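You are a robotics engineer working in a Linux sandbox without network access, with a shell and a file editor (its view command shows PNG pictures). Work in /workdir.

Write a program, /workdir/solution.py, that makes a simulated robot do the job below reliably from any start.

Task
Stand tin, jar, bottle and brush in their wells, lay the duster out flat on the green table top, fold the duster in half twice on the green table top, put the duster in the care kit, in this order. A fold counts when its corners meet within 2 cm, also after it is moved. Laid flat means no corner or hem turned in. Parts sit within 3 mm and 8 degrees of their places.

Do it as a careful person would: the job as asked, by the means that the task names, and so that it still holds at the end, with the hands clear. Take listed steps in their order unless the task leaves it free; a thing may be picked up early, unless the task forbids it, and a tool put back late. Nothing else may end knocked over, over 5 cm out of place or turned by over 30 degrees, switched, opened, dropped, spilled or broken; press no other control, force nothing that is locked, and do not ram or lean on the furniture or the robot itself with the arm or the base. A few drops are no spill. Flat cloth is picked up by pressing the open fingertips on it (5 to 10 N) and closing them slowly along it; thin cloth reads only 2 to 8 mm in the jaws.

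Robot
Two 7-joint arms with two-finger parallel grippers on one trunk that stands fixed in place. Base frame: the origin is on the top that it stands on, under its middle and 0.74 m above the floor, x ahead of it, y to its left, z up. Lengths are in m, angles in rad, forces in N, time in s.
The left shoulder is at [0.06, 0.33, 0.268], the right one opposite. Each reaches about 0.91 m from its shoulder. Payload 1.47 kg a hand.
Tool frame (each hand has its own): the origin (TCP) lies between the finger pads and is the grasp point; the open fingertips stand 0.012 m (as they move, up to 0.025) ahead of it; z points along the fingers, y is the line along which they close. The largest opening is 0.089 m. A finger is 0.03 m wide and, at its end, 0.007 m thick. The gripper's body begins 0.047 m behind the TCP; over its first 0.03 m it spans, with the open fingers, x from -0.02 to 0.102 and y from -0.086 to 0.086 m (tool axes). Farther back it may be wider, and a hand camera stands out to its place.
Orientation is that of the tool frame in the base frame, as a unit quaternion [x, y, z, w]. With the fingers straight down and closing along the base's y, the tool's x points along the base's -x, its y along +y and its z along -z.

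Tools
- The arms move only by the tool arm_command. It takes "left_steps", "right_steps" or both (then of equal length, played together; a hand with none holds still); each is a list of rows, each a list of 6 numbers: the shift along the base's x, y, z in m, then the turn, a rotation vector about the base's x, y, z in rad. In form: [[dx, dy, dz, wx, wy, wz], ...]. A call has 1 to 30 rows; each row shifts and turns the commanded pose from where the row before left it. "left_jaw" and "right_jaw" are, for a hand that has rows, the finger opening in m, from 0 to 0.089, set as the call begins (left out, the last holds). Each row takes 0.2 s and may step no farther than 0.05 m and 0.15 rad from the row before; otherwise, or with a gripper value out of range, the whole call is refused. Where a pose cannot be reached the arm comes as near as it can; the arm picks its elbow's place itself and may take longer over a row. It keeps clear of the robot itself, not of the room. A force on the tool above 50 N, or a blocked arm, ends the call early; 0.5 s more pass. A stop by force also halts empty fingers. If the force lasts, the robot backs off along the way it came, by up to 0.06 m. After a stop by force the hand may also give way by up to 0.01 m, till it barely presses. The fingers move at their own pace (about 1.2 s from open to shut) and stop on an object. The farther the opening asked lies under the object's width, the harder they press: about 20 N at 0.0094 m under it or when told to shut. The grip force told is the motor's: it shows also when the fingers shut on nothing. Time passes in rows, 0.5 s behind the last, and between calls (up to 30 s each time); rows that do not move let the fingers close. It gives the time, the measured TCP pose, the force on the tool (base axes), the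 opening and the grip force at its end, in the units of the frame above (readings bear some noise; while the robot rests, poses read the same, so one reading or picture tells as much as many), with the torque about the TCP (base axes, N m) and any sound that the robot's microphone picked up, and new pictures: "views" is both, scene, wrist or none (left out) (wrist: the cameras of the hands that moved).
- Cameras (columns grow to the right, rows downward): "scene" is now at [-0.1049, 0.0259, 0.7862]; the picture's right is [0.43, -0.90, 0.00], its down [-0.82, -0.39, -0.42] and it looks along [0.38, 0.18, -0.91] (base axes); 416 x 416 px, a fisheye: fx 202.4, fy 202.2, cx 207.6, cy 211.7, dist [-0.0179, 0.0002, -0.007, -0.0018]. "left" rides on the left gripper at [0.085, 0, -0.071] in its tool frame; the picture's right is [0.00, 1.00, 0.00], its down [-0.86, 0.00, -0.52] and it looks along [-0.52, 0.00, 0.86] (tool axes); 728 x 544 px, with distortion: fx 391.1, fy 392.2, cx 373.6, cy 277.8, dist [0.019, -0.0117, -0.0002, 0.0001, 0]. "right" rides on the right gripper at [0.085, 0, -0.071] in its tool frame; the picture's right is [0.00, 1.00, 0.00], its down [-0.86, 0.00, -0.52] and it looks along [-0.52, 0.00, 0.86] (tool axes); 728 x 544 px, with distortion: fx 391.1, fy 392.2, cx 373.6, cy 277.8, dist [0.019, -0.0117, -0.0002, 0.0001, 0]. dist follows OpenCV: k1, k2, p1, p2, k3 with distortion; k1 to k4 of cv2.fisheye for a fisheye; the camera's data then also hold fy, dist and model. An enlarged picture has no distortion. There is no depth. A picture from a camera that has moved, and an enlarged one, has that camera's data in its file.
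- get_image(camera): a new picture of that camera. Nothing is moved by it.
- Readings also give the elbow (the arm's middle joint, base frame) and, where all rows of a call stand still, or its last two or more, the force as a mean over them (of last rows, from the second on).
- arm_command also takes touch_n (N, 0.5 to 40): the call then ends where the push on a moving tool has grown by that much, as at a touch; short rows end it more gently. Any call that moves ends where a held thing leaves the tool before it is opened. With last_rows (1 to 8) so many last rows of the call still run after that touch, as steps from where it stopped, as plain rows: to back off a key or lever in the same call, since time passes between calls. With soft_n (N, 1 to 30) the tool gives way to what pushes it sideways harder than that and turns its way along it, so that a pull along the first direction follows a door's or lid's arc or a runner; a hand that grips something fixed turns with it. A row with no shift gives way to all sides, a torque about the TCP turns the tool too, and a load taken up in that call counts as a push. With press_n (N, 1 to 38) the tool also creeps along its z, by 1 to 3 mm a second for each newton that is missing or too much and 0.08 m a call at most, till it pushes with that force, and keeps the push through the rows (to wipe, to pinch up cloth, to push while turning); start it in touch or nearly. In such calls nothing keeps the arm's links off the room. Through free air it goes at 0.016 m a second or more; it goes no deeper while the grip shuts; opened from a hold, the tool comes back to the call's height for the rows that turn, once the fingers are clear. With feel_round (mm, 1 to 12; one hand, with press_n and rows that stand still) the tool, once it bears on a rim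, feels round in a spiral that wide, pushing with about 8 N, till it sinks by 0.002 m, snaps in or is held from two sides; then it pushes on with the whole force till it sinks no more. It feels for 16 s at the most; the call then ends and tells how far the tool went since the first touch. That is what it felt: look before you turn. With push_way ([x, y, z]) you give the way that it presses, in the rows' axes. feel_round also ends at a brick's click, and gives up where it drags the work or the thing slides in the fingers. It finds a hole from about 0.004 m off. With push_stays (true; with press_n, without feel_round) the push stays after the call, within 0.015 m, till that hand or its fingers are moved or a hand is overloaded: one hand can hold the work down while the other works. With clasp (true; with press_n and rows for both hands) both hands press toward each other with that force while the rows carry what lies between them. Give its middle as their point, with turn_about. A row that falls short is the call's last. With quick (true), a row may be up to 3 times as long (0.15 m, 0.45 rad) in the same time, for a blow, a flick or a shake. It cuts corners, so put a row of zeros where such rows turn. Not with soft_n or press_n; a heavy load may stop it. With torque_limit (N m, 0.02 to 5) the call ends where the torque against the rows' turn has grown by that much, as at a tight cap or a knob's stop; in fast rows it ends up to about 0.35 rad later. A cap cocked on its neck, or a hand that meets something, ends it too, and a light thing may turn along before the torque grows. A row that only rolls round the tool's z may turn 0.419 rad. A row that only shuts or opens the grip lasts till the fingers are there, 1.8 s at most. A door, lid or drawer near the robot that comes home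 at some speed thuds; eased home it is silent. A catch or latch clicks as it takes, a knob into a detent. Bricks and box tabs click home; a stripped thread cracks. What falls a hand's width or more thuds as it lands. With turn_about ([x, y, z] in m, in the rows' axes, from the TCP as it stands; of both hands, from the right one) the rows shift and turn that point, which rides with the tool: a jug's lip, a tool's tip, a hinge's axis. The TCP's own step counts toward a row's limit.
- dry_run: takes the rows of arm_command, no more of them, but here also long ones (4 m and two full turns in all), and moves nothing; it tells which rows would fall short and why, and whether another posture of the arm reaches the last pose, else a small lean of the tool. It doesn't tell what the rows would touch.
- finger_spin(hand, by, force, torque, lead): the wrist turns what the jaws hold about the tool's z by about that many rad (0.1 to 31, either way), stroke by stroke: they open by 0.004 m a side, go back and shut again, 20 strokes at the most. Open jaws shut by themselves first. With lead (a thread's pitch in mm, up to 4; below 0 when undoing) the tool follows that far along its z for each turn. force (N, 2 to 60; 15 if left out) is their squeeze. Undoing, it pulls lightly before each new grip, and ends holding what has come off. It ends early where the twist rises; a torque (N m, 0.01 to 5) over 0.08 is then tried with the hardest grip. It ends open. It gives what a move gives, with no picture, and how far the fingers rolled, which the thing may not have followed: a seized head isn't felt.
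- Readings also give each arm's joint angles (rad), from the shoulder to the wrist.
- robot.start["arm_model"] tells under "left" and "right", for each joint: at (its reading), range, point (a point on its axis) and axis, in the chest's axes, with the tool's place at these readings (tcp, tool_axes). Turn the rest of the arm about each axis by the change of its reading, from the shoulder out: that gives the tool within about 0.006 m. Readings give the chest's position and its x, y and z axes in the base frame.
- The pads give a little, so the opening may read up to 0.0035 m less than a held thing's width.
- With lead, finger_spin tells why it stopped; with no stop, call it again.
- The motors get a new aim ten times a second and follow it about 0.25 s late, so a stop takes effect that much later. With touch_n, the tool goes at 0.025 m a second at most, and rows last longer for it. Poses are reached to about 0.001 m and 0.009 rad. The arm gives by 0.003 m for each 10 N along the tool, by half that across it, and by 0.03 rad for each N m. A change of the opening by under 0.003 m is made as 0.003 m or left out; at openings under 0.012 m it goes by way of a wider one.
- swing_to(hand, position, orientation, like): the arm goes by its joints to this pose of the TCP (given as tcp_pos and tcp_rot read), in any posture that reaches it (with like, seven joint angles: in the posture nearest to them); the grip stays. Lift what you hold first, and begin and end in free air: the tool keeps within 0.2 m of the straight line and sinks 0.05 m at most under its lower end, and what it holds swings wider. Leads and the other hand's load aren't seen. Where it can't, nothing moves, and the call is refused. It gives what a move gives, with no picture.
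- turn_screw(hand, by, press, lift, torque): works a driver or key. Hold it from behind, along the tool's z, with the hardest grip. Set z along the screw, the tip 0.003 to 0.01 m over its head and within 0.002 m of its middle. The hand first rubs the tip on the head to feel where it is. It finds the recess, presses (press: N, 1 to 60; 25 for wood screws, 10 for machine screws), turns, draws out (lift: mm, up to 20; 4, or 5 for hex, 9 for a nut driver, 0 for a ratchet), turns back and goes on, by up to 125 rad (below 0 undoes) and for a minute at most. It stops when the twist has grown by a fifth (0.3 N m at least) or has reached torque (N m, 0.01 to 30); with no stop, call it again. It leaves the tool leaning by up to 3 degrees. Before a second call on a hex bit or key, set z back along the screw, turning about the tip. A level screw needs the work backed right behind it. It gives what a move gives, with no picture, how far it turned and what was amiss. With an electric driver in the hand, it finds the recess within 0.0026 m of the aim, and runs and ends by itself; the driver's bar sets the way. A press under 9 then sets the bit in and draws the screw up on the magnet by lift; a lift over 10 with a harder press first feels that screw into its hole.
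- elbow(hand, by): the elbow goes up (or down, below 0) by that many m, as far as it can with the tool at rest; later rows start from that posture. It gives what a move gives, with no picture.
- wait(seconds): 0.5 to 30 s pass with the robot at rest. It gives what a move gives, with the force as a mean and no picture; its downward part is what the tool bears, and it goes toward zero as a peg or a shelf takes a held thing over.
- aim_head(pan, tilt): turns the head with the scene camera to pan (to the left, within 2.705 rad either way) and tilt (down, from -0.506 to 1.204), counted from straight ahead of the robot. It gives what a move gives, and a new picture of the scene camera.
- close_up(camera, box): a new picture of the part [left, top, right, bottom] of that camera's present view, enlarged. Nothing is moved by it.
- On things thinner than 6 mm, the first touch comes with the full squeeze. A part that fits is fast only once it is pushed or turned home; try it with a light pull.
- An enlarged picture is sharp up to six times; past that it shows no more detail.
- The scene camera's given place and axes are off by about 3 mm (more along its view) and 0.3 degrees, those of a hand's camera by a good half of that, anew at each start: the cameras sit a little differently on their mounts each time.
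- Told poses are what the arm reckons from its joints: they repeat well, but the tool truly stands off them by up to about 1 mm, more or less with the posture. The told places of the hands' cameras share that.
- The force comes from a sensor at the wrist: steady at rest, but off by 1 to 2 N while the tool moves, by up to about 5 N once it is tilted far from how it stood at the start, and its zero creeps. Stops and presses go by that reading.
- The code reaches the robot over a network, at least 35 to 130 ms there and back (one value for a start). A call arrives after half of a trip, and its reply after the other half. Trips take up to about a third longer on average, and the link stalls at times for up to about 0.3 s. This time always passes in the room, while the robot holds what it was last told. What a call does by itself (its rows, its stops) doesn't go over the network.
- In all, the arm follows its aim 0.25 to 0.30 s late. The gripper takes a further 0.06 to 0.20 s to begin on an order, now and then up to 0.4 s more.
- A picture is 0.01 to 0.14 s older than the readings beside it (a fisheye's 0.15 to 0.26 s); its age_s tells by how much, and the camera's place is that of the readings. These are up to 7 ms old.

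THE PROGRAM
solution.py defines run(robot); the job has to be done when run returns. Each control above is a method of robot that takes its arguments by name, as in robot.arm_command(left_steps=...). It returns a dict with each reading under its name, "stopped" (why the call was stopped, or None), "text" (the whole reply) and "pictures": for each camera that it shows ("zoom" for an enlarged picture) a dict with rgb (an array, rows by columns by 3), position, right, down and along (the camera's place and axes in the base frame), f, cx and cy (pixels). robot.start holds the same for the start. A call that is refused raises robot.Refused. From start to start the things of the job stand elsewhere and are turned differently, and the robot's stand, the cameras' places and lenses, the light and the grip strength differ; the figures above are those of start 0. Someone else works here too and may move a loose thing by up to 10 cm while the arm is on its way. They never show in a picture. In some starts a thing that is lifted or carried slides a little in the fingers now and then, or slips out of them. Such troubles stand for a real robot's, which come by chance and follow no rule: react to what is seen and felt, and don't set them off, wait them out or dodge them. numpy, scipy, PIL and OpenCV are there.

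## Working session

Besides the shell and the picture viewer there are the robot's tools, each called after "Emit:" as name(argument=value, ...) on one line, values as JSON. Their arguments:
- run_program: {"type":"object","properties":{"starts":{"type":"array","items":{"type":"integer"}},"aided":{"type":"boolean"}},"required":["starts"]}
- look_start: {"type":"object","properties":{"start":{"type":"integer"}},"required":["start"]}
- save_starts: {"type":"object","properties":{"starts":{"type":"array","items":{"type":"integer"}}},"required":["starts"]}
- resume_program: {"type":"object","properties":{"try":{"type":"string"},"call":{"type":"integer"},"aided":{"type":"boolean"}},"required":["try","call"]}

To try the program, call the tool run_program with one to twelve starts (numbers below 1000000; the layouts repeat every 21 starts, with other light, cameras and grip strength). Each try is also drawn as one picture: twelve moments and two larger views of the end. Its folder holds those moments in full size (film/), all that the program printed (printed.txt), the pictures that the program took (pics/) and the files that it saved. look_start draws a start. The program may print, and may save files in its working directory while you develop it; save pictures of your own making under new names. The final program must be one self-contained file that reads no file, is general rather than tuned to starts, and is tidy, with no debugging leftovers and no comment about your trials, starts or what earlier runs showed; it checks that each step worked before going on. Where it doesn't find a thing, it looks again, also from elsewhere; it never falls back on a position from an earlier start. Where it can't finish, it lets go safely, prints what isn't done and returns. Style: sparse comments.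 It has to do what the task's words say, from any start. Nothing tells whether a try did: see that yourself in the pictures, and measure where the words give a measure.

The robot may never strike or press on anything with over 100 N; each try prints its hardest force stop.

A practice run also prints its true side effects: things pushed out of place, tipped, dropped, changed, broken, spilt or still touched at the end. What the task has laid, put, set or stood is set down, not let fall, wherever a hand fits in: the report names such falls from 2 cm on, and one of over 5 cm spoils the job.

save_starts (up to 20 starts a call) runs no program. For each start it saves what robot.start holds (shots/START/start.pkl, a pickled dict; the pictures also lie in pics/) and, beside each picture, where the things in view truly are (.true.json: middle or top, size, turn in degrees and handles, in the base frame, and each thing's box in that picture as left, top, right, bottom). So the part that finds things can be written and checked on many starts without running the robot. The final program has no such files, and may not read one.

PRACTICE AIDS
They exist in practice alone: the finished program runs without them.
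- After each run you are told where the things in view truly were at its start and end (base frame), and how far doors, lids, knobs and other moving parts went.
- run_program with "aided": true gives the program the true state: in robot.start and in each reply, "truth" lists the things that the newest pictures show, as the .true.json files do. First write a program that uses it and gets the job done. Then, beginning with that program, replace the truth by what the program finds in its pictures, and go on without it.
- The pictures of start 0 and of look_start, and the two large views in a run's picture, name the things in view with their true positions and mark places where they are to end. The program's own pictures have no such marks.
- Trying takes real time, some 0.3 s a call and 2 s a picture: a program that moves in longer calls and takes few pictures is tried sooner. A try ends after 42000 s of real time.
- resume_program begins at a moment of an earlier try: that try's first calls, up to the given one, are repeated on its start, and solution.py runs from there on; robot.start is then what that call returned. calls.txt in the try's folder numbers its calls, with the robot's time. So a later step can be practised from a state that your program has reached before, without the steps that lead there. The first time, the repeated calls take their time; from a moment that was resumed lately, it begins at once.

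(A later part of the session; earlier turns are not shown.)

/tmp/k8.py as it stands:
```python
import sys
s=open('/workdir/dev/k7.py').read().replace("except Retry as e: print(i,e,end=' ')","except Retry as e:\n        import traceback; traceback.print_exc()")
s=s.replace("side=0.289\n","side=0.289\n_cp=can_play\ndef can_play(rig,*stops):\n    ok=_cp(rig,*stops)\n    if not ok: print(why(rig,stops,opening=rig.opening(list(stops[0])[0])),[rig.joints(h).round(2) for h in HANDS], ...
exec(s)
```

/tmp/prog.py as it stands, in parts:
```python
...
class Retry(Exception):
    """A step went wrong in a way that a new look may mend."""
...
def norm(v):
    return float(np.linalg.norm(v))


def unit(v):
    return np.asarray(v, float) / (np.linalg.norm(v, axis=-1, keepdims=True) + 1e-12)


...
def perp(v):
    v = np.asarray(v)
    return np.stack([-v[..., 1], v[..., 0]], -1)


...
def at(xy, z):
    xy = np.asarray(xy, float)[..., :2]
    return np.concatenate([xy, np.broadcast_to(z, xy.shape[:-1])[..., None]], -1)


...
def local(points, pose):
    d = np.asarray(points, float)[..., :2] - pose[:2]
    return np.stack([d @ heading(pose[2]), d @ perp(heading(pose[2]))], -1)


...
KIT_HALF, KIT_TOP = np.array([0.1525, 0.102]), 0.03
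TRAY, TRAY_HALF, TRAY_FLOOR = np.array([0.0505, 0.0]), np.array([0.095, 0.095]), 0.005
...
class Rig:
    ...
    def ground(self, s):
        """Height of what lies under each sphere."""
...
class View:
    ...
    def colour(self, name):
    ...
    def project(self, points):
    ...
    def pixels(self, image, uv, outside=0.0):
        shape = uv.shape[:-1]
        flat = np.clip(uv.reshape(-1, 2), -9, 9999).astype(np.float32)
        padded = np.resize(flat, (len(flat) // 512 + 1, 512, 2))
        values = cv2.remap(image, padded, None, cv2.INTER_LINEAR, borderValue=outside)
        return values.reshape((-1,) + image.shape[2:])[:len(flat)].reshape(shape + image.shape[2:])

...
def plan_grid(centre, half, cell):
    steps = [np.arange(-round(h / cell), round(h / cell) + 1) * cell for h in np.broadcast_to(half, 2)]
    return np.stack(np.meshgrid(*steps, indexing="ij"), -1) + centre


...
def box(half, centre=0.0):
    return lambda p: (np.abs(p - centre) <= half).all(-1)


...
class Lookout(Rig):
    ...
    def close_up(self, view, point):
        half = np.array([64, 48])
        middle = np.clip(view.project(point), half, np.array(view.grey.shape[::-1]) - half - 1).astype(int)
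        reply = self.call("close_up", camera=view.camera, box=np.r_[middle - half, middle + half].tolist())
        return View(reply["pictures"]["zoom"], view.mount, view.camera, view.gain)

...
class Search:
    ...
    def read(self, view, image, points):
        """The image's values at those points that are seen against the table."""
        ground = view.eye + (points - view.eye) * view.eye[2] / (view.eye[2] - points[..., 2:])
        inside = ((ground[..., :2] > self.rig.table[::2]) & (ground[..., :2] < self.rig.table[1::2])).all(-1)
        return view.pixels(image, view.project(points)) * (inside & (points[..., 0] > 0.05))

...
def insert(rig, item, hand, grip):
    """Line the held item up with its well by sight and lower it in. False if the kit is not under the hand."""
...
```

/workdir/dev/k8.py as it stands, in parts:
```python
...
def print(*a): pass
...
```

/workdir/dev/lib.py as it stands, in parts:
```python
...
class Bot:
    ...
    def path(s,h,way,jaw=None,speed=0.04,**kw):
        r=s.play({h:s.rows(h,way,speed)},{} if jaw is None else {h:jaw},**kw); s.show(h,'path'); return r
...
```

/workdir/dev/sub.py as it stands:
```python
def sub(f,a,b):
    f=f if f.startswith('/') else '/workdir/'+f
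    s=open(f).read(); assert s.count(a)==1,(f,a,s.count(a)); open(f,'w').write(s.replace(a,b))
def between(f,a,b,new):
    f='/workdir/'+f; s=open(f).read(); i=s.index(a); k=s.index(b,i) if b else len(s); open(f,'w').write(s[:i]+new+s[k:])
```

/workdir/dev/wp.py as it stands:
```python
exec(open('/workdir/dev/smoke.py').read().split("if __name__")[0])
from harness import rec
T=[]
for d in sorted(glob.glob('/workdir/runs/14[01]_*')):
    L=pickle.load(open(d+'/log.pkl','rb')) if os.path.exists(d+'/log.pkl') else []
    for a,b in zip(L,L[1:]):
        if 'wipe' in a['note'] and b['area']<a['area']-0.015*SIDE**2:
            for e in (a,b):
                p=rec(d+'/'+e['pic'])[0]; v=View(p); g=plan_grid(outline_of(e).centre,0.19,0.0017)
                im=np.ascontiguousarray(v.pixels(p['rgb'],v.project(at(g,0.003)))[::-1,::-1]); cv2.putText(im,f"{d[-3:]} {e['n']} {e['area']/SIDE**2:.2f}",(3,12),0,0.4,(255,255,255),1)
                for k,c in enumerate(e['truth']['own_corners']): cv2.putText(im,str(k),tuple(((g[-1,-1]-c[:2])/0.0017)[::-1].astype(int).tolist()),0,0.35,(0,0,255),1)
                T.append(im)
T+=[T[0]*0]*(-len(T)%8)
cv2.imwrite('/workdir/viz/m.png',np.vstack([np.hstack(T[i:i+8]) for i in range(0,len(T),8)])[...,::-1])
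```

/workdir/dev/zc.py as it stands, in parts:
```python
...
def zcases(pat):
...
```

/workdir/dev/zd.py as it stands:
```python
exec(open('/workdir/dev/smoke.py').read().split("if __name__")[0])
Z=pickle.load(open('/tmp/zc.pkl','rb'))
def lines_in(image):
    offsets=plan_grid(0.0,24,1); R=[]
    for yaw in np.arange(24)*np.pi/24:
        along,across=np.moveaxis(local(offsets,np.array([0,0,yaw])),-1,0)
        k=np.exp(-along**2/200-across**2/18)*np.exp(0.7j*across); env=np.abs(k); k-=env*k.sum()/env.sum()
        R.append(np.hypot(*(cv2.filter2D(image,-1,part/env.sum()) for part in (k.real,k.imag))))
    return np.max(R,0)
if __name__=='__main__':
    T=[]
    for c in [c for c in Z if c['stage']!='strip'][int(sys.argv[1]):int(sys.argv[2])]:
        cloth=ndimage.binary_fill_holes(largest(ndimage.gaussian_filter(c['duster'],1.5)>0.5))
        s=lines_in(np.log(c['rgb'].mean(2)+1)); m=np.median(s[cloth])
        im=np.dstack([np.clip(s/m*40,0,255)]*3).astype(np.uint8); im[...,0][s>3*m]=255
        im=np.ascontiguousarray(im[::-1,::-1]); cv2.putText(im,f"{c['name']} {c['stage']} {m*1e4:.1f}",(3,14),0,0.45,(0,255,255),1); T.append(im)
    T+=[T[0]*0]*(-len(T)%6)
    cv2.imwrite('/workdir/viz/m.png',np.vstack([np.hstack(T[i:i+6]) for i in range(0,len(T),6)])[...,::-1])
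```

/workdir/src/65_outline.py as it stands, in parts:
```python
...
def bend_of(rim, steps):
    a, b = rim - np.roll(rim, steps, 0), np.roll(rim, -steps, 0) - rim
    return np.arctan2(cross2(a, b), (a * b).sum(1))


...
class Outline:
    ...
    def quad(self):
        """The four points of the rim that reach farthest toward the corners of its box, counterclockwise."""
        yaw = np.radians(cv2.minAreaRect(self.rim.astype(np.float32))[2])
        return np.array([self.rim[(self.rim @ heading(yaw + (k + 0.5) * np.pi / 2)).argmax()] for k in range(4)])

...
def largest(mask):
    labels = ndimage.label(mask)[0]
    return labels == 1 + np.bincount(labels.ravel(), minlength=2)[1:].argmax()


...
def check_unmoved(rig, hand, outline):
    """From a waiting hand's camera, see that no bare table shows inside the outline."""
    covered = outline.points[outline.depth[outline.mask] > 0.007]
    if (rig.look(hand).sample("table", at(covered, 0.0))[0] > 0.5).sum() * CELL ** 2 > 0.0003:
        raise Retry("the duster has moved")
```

View /workdir/viz/m.png

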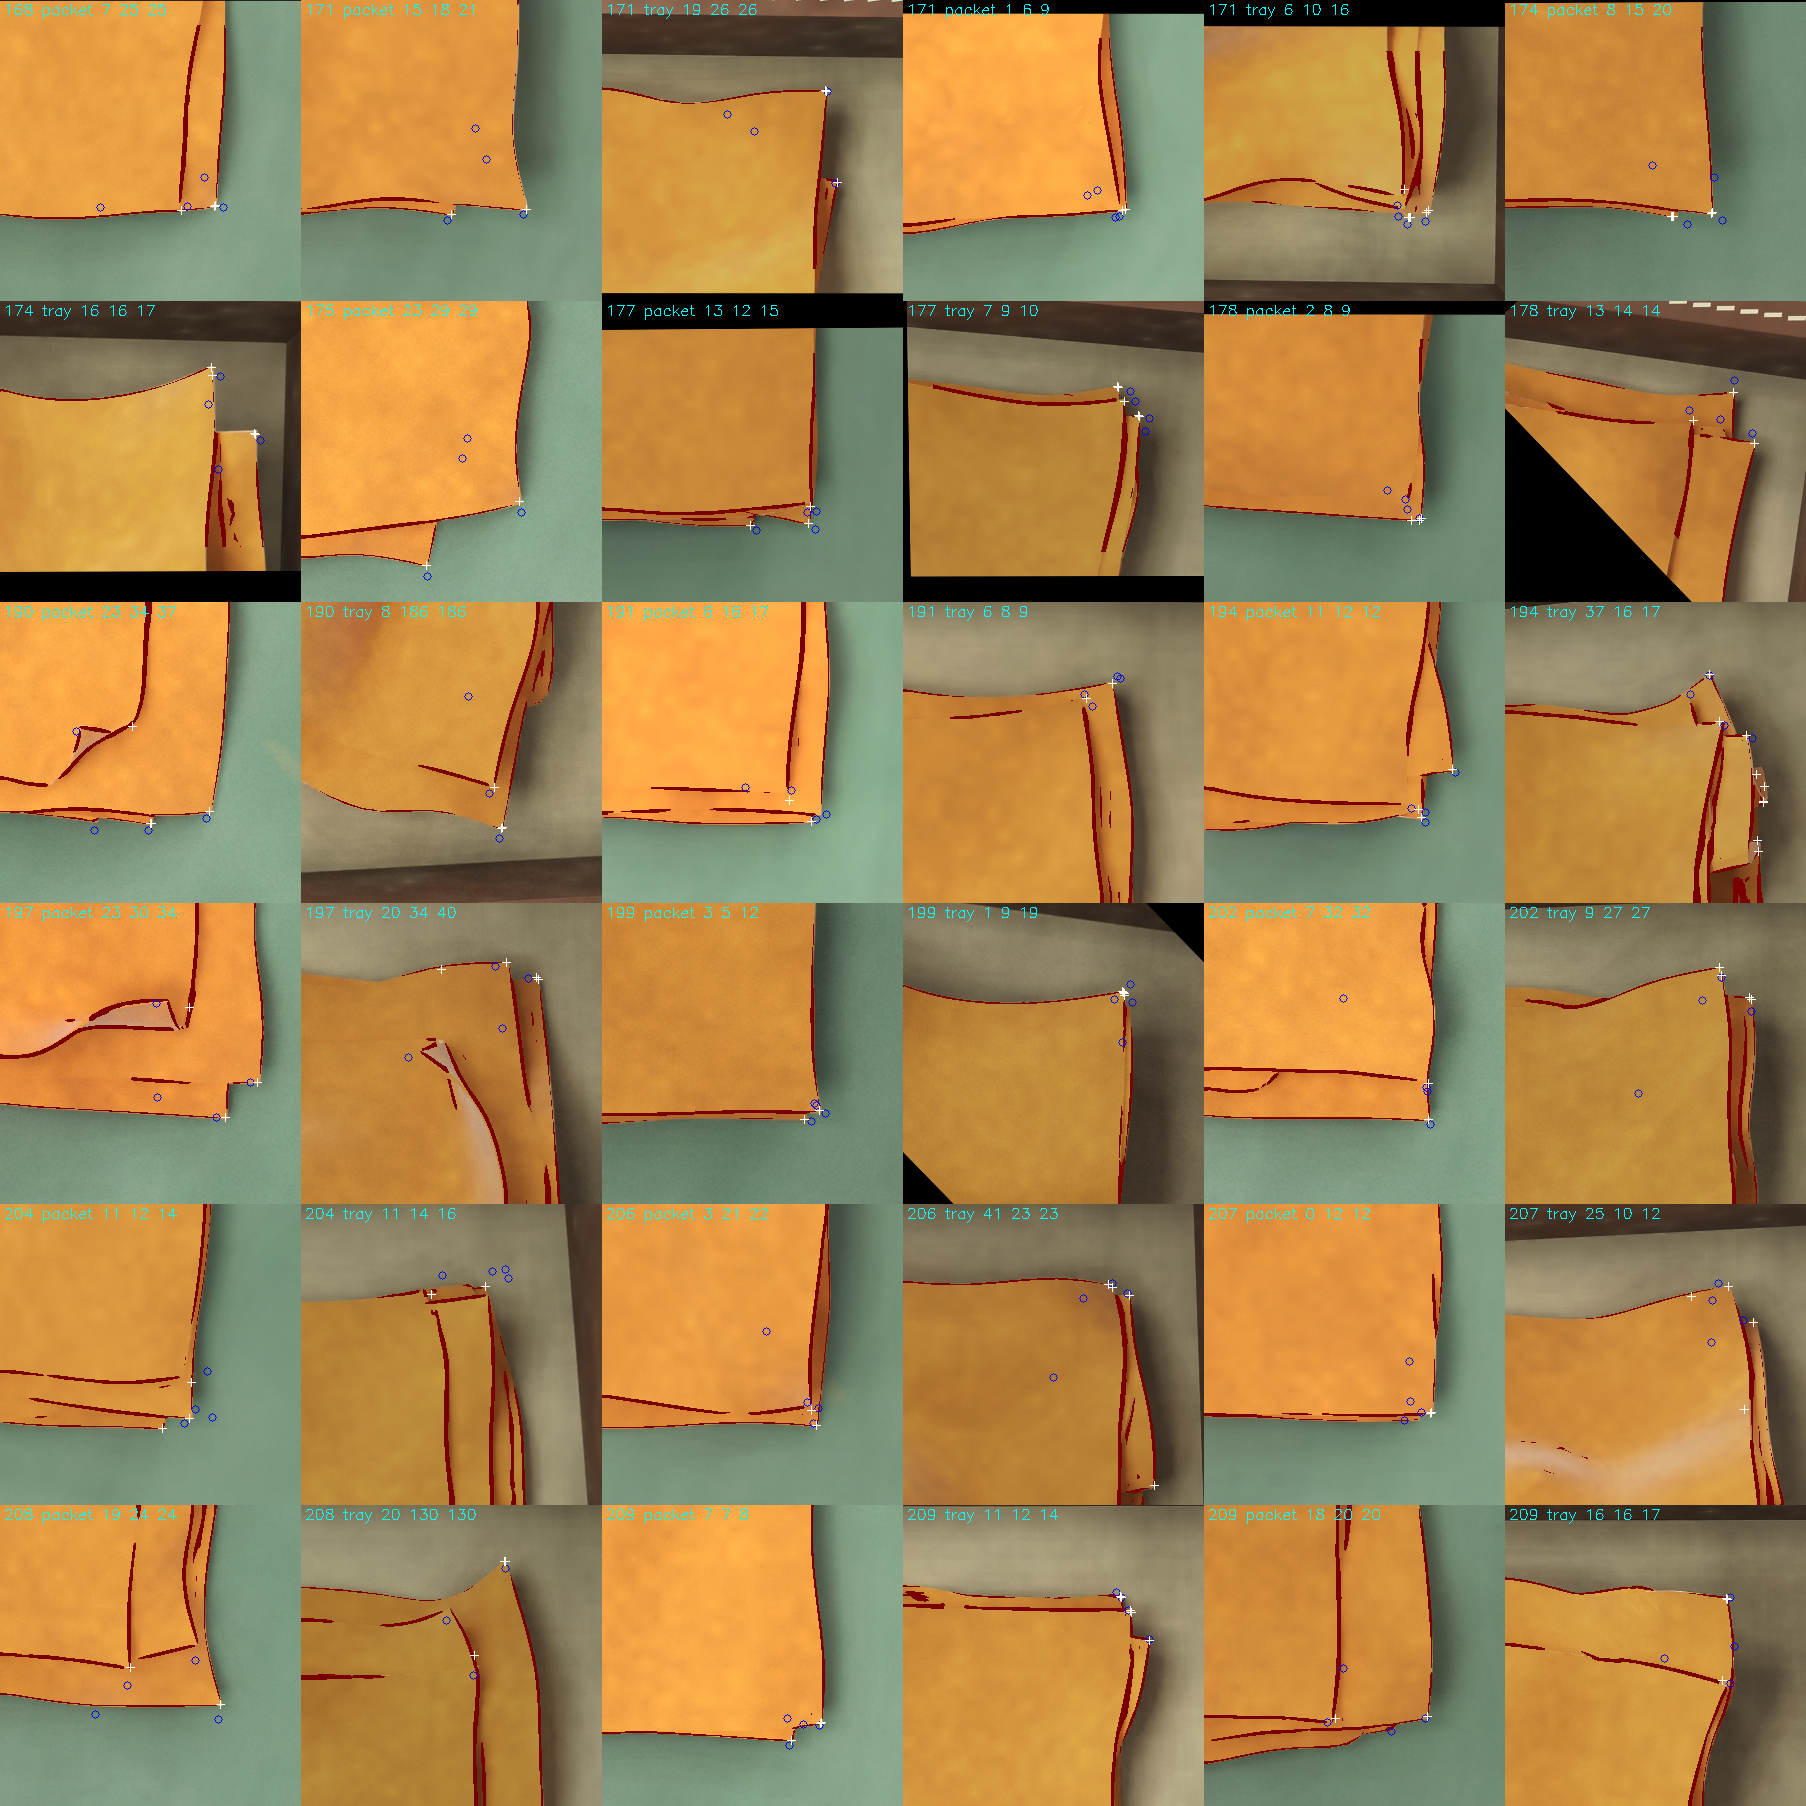

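```bash
cd /workdir && rm -rf /tmp/src141 && cp -r src /tmp/src141 && cat > /tmp/e1.py <<'EOF'
import sys; sys.path.insert(0,'/workdir/dev')
from sub import *
between('src/65_outline.py','def corner_spread(','def check_unmoved(','''def lines_in(image):
    """How strongly a thin line or a sharp step runs through each pixel."""
    offsets, strengths = plan_grid(0.0, 24, 1), []
    for yaw in np.arange(24) * np.pi / 24:
        along, across = np.moveaxis(local(offsets, np.array([0, 0, yaw])), -1, 0)
        window, wave = np.exp(-along ** 2 / 200 - across ** 2 / 18), np.exp(0.7j * across)
        kernel = window * (wave - np.average(wave, weights=window))
        strengths.append(np.hypot(cv2.filter2D(image, -1, kernel.real), cv2.filter2D(image, -1, kernel.imag)))
    return np.max(strengths, 0)


def corner_spread(rig, outline, near):
    """How far apart the layers end at this corner of the folded duster, as far as a close-up shows them:
    the tips that stand out against the ground, and the top layer's, which has no hem in a wedge behind it."""
    corner = min(outline.quad(), key=lambda point: norm(point - near))
    out, height = unit(corner - outline.centre), 0.006 + TRAY_FLOOR * box(KIT_HALF)(local(corner, rig.kit))
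    offsets, middle = plan_grid(0.0, 0.03, 0.0002), corner - 0.018 * out
    view = rig.close_up(outline.view, at(middle, height))
    uv = view.project(at(middle + offsets, height))
    cloth = ndimage.binary_fill_holes(largest(ndimage.gaussian_filter(view.pixels(view.colour("duster"), uv), 1.5) > 0.5))
    seen = ndimage.minimum_filter(view.pixels(view.clear, uv) > 0.99, 49)
    if (cloth & seen).mean() < 0.1:
        raise Retry("the duster's corner is not in sight")
    lines = lines_in(np.log(view.pixels(view.grey, uv, 1.0)))
    hems = seen & (lines > np.maximum(4 * np.median(lines[cloth & seen]), 0.8 * ndimage.maximum_filter(lines, 7)))
    wedge = (unit(offsets) @ out < -0.84) & (offsets @ out > -0.028)
    top = cloth & (cv2.filter2D(np.float32(hems), -1, np.float32(wedge), borderType=cv2.BORDER_CONSTANT) < 30)
    rim = max(cv2.findContours(cloth.astype(np.uint8), cv2.RETR_EXTERNAL, cv2.CHAIN_APPROX_NONE)[0], key=len)[:, 0, ::-1]
    bend, rim = bend_of(rim, 10) * seen[tuple(rim.T)], offsets[tuple(rim.T)]
    ends = [offsets.reshape(-1, 2)[(offsets @ out + layer).argmax()] for layer in (cloth, top)]
    outward = (unit(2 * rim - np.roll(rim, 10, 0) - np.roll(rim, -10, 0)) @ out > 0.8) & (cdist(rim, ends[:1])[:, 0] < 0.028)
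    ends += list(rim[outward & (bend > 0.85) & (bend == ndimage.maximum_filter1d(bend, 15, mode="wrap"))])
    return cdist(ends, ends).max()


''')
EOF
python /tmp/e1.py && cat > dev/zs.py <<'EOF'
exec(open('/workdir/dev/zc.py').read().split("\nif __name__")[0])
R=collections.defaultdict(list); t=time.time()
for name,stage,rig,o,near,P in zcases(sys.argv[1]): R[stage].append((round(corner_spread(rig,o,near)*1000),round(cdist(P,P).max()*1000),name))
for k,v in R.items(): print(k,' '.join(f'{a}>{b}({n})' for a,b,n in sorted(v)))
print(time.time()-t)
EOF
python dev/zs.py '14[01]_*'
```

```text
packet 0>9(171) 0>12(207) 2>9(178) 3>12(199) 3>22(206) 6>17(191) 6>25(168) 7>8(209) 7>32(202) 8>20(174) 11>12(194) 11>14(204) 12>15(177) 15>21(171) 18>20(209) 19>24(208) 22>37(190) 23>29(175) 23>34(197)
tray 1>19(199) 5>23(206) 6>9(191) 6>16(171) 7>10(177) 8>186(190) 9>12(207) 9>27(202) 10>16(204) 11>14(209) 13>14(178) 14>17(194) 16>17(174) 16>17(209) 19>26(171) 19>40(197) 20>130(208)
strip 1>2(204) 2>10(190) 2>12(197) 3>2(206) 3>3(202) 3>9(204) 3>13(207) 4>6(194) 4>6(207) 4>8(202) 4>20(199) 5>4(199) 5>5(202) 5>9(209) 5>21(202) 6>4(209) 6>6(202) 6>9(191) 6>18(190) 6>18(191) 6>19(209) 10>11(194) 14>21(206) 15>20(209) 17>21(208) 19>23(202) 21>21(197) 24>19(208) 26>36(202) 29>35(202)
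28.430962324142456
```

```bash
cd /workdir && python dev/ze.py s
```

```text
1>1/2 2>10/10 2>12/12 3>2/2 4>3/6 4>3/3 4>7/8 4>9/9 4>13/13 4>6/6 5>6/20 5>3/4 5>4/5 6>14/18 6>17/18 6>8/9 6>5/6 6>6/9 6>4/4 6>19/19 10>11/11 14>21/21 15>20/20 20>19/23 21>21/21 23>21/21 25>17/21 26>36/36 29>34/35 34>17/19
```

View /workdir/viz/m.png

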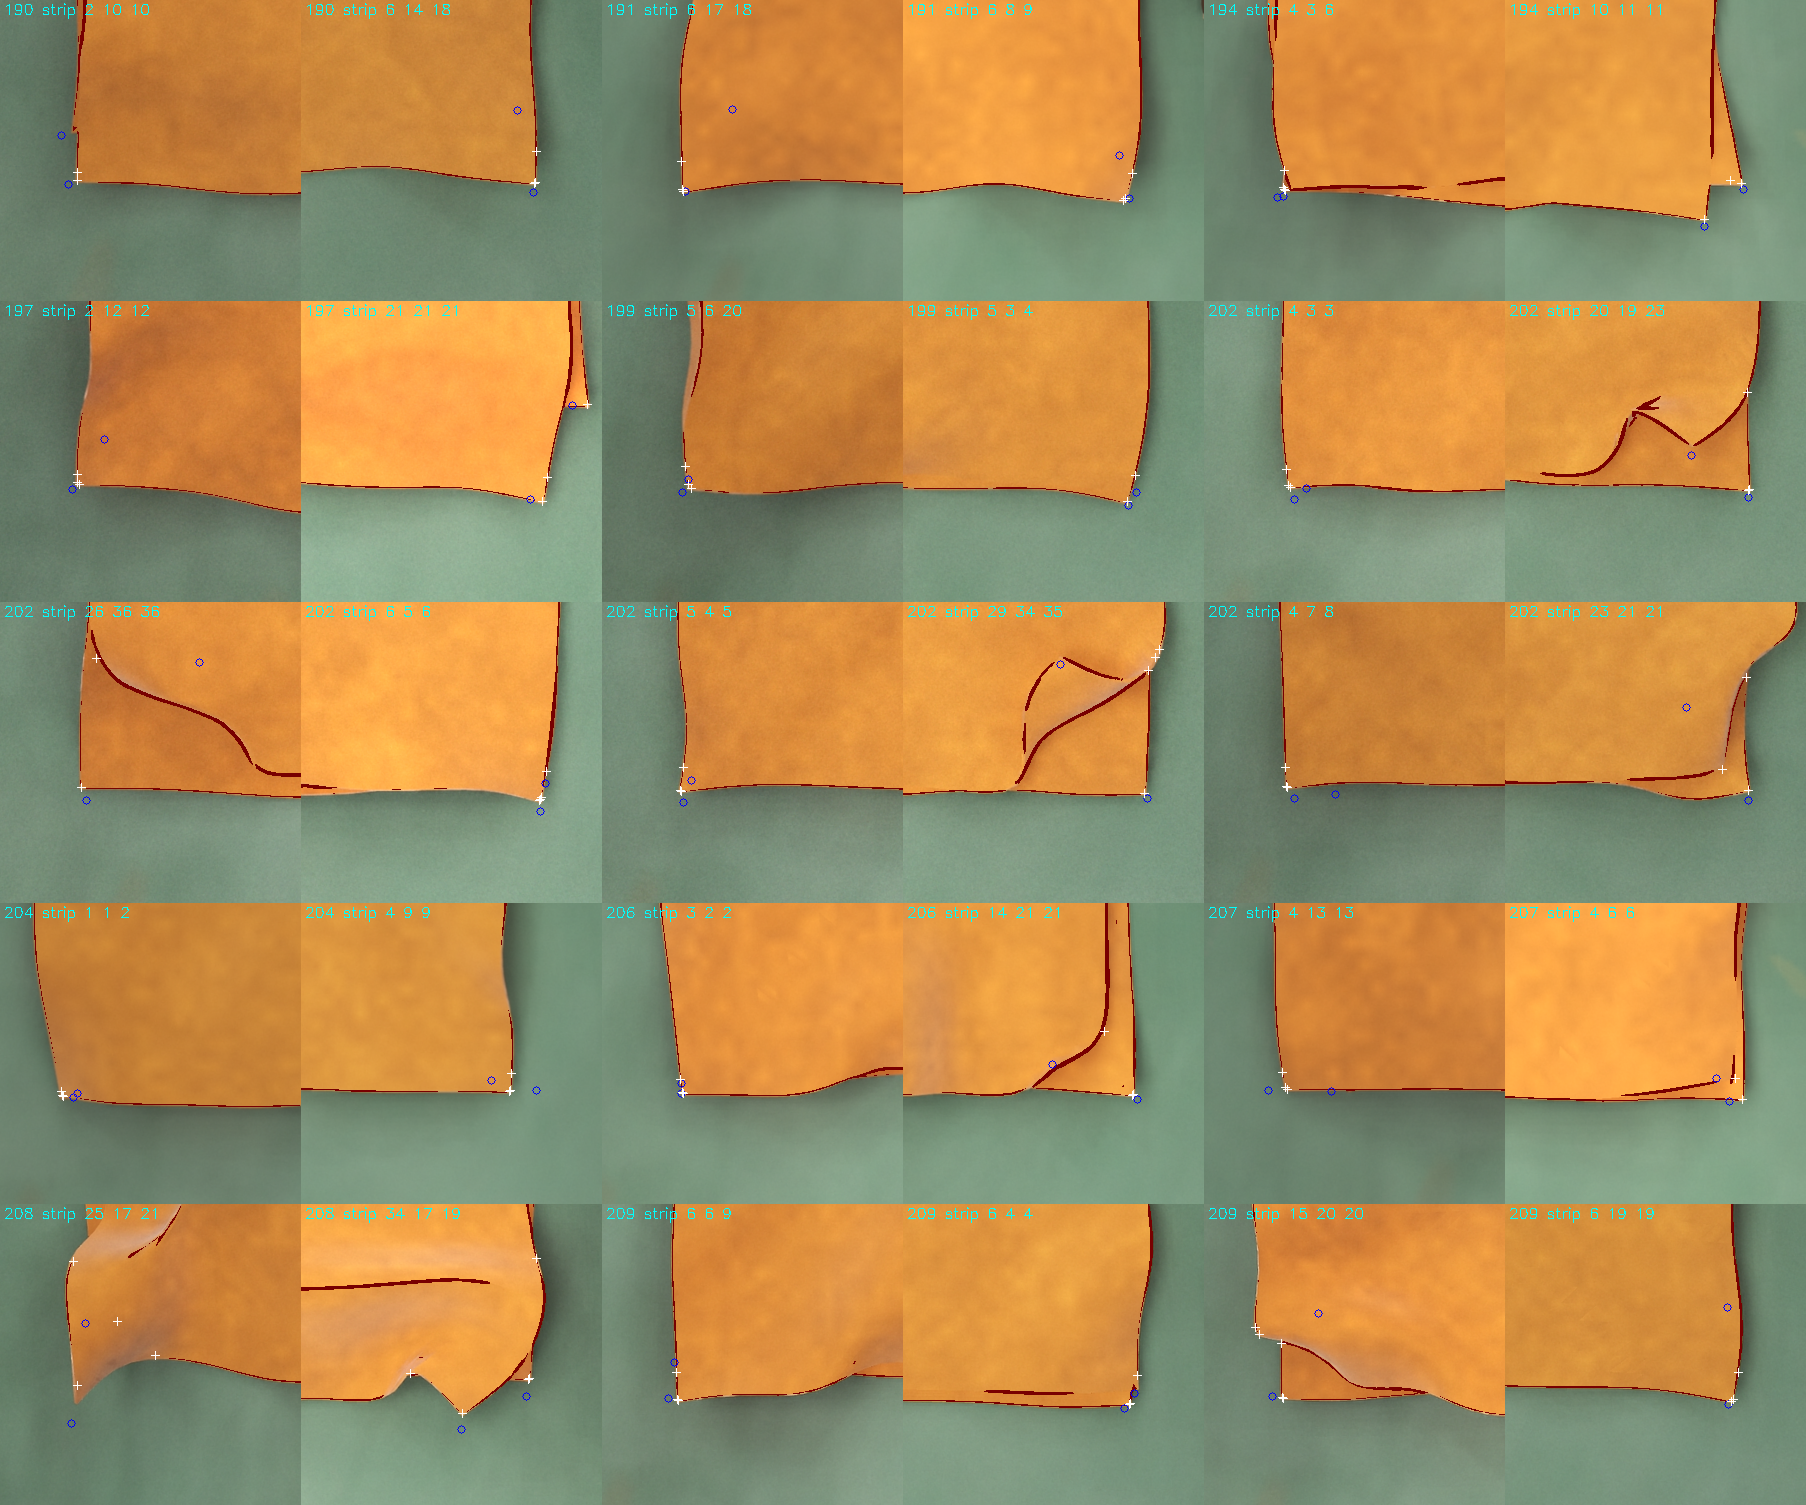

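```bash
cd /workdir && cat > /tmp/e2.py <<'EOF'
import sys; sys.path.insert(0,'/workdir/dev')
from sub import *
between('src/65_outline.py','def corner_spread(','def check_unmoved(','''def top_tip(offsets, cloth, hems, out):
    """The top layer has no hem in a wedge behind it. Where it ends bluntly its tip is turned in, and lies that much farther back."""
    wedge = (unit(offsets) @ out < -0.84) & (offsets @ out > -0.028)
    top = offsets[cloth & (cv2.filter2D(np.float32(hems), -1, np.float32(wedge), borderType=cv2.BORDER_CONSTANT) < 30)]
    end = top[top @ out > (top @ out).max() - 0.003] @ perp(out)
    return ((top @ out).max() - max(np.ptp(end) / 2 - 0.0035, 0)) * out + np.median(end) * perp(out)


def corner_spread(rig, outline, near):
    """How far apart the layers end at this corner of the folded duster, as far as a close-up shows them:
    the top layer's tip, and those that stand out against the ground."""
    corner, before, _, after = np.roll(outline.quad(), -cdist(outline.quad(), [near]).argmin(), 0)
    out, height = unit(unit(corner - before) + unit(corner - after)), 0.006 + TRAY_FLOOR * box(KIT_HALF)(local(corner, rig.kit))
    offsets, middle = plan_grid(0.0, 0.03, 0.0002), corner - 0.018 * out
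    view = rig.close_up(outline.view, at(middle, height))
    uv = view.project(at(middle + offsets, height))
    cloth = ndimage.binary_fill_holes(largest(ndimage.gaussian_filter(view.pixels(view.colour("duster"), uv), 1.5) > 0.5))
    seen = ndimage.minimum_filter(view.pixels(view.clear, uv) > 0.99, 49)
    if (cloth & seen).mean() < 0.1:
        raise Retry("the duster's corner is not in sight")
    lines = lines_in(np.log(view.pixels(view.grey, uv, 1.0)))
    hems = seen & (lines > np.maximum(4 * np.median(lines[cloth & seen]), 0.8 * ndimage.maximum_filter(lines, 7)))
    rim = max(cv2.findContours(cloth.astype(np.uint8), cv2.RETR_EXTERNAL, cv2.CHAIN_APPROX_NONE)[0], key=len)[:, 0, ::-1]
    bend, rim = bend_of(rim, 10) * seen[tuple(rim.T)], offsets[tuple(rim.T)]
    ends = [rim[(rim @ out).argmax()], top_tip(offsets, cloth, hems, out)]
    outward = (unit(2 * rim - np.roll(rim, 10, 0) - np.roll(rim, -10, 0)) @ out > 0.8) & (cdist(rim, ends[:1])[:, 0] < 0.028)
    ends += list(rim[outward & (bend > 0.85) & (bend == ndimage.maximum_filter1d(bend, 15, mode="wrap"))])
    return cdist(ends, ends).max()


''')
EOF
python /tmp/e2.py && python dev/zs.py '14[01]_*'
```

```text
packet 1>9(171) 1>9(178) 1>12(207) 3>22(206) 4>12(199) 6>17(191) 7>8(209) 7>25(168) 7>32(202) 8>20(174) 10>14(204) 11>12(194) 13>15(177) 15>21(171) 17>20(209) 19>24(208) 23>29(175) 23>34(197) 31>37(190)
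tray 2>19(199) 4>23(206) 6>9(191) 7>10(177) 7>16(171) 8>27(202) 8>186(190) 9>12(207) 10>14(209) 10>16(204) 13>14(178) 14>17(194) 16>17(174) 16>17(209) 19>26(171) 19>40(197) 19>130(208)
strip 0>2(206) 0>5(202) 0>6(194) 0>8(202) 0>9(204) 0>9(209) 0>10(190) 0>13(207) 0>18(190) 0>18(191) 1>2(204) 1>3(202) 1>4(199) 1>4(209) 1>6(202) 1>9(191) 1>12(197) 1>19(209) 1>20(199) 4>6(207) 4>21(202) 10>11(194) 15>20(209) 16>23(202) 17>19(208) 17>21(208) 18>21(206) 21>21(197) 27>36(202) 36>35(202)
32.51157569885254
```

```bash
cd /workdir && python dev/wp.py; cat dev/k8.py; cat dev/fake.py | head -70
```

```text
exec(open('/workdir/dev/smoke.py').read().split("if __name__")[0])
D=[x for x in pickle.load(open('/workdir/viz/flat_data.pkl','rb')) if '/124' in x[0]][int(sys.argv[1])::int(sys.argv[2])]
class Done(Exception): pass
_p=print
def print(*a): pass
def take_up(*a,**k): raise Done('lay')
def overlook(*a,**k): raise Done('slid')
_s=spread; _b=present
for d,k,e,prev,nxt in D:
    o=outline_of(e)
    if o.share<0.4: continue
    g=kin2(int(d.split('start')[-1])%21); g.park('right'); g.travel('left',at(np.clip(o.centre,[0.3,-0.3],[0.5,0.25]),0.46)-down(0,0.42)@LENS,down(0,0.42),0.089); log=[]; t=time.time()
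    def spread(*a): log.append('sS'[len(a[2])-1]); return _s(*a)
    def present(*a): log.append('nf'[a[-1]>1]); return _b(*a)
    try: r=spread_best(g,o,[])
    except (Done,Retry) as x: r=x
    _p(d[-3:],e['n'],round(o.share,2),''.join(log),r,round(time.time()-t),flush=True)
import sys; sys.path.insert(0,'/workdir/dev')
from fit1 import *
import json
class Fake:
    Refused=ValueError
    def __init__(s,i=0): s.start=pickle.load(open(f'/workdir/shots/{i}/start.pkl','rb'))
def things(i):
    T=json.load(open(f'/workdir/shots/{i}/pics/000_scene.true.json')); return T if isinstance(T,list) else T.get('things',T)
def rig_for(i,cls=None):
    g=(cls or Lookout)(Fake(i)); g.find_table()
    k=[t for t in things(i) if t['name']=='care kit' and 'centre' in t][0]
    g.kit=np.r_[k['centre'][:2],np.radians(k['yaw'])]
    for it in ITEMS: g.filled.add(it.name); g.note(it,upright(placed(it.well,g.kit),g.kit[2],WELL_FLOOR))
    return g
class Kin(Fake):
    """Plays the moves on the kinematic model."""
    def __init__(s,i):
        super().__init__(i); c=np.array(s.start['chest position']); s.A={h:Arm(s.start['arm_model'][h],c) for h in HANDS}
        s.q={h:np.array(s.start[h+'_joint angles']) for h in HANDS}; s.o={h:0.089 for h in HANDS}; s.log=[]; s.start.update(s.out())
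    def out(s):
        r=dict(text='',stopped=None,clock=1.0)
        for h in HANDS:
            p,R=s.A[h].fk(s.q[h])[:2]; r.update({h+'_tcp_pos':p,h+'_tcp_rot':Rotation.from_matrix(R).as_quat(),h+'_joint angles':s.q[h],h+'_opening':s.o[h]})
        return r
    def arm_command(s,**k):
        for h in HANDS:
            p,R=s.A[h].fk(s.q[h])[:2]; s.o[h]=k.get(h+'_jaw',s.o[h])
            for r in k.get(h+'_steps',[]):
                p=p+r[:3]; R=turned(r[3:])@R; q=s.A[h].converge(s.q[h],p,R); s.q[h]=s.q[h] if q is None else q
        s.log.append('m'); return s.out()
    def swing_to(s,hand,like,**k): s.q[hand]=np.array(like); s.log.append('S'); return s.out()
    def elbow(s,hand,by):
        a=s.A[hand]; q=s.q[hand]; p,R,P,_=a.fk(q); w=a.swivel(q)
        c=[a.converge(q,p,R,w+d,20) for d in np.linspace(-0.4,0.4,17) if (w+d)*w>=0]
        s.q[hand]=min((v for v in c if v is not None),key=lambda v:abs(a.fk(v)[2][3,2]-P[3,2]-by)); s.log.append('e'); return s.out()
def kin_for(i):
    g0=rig_for(i); g=Lookout(Kin(i)); g.table,g.kit,g.things=g0.table,g0.kit,g0.things; g.berth=0.008; g.look=lambda cam:None; return g
```

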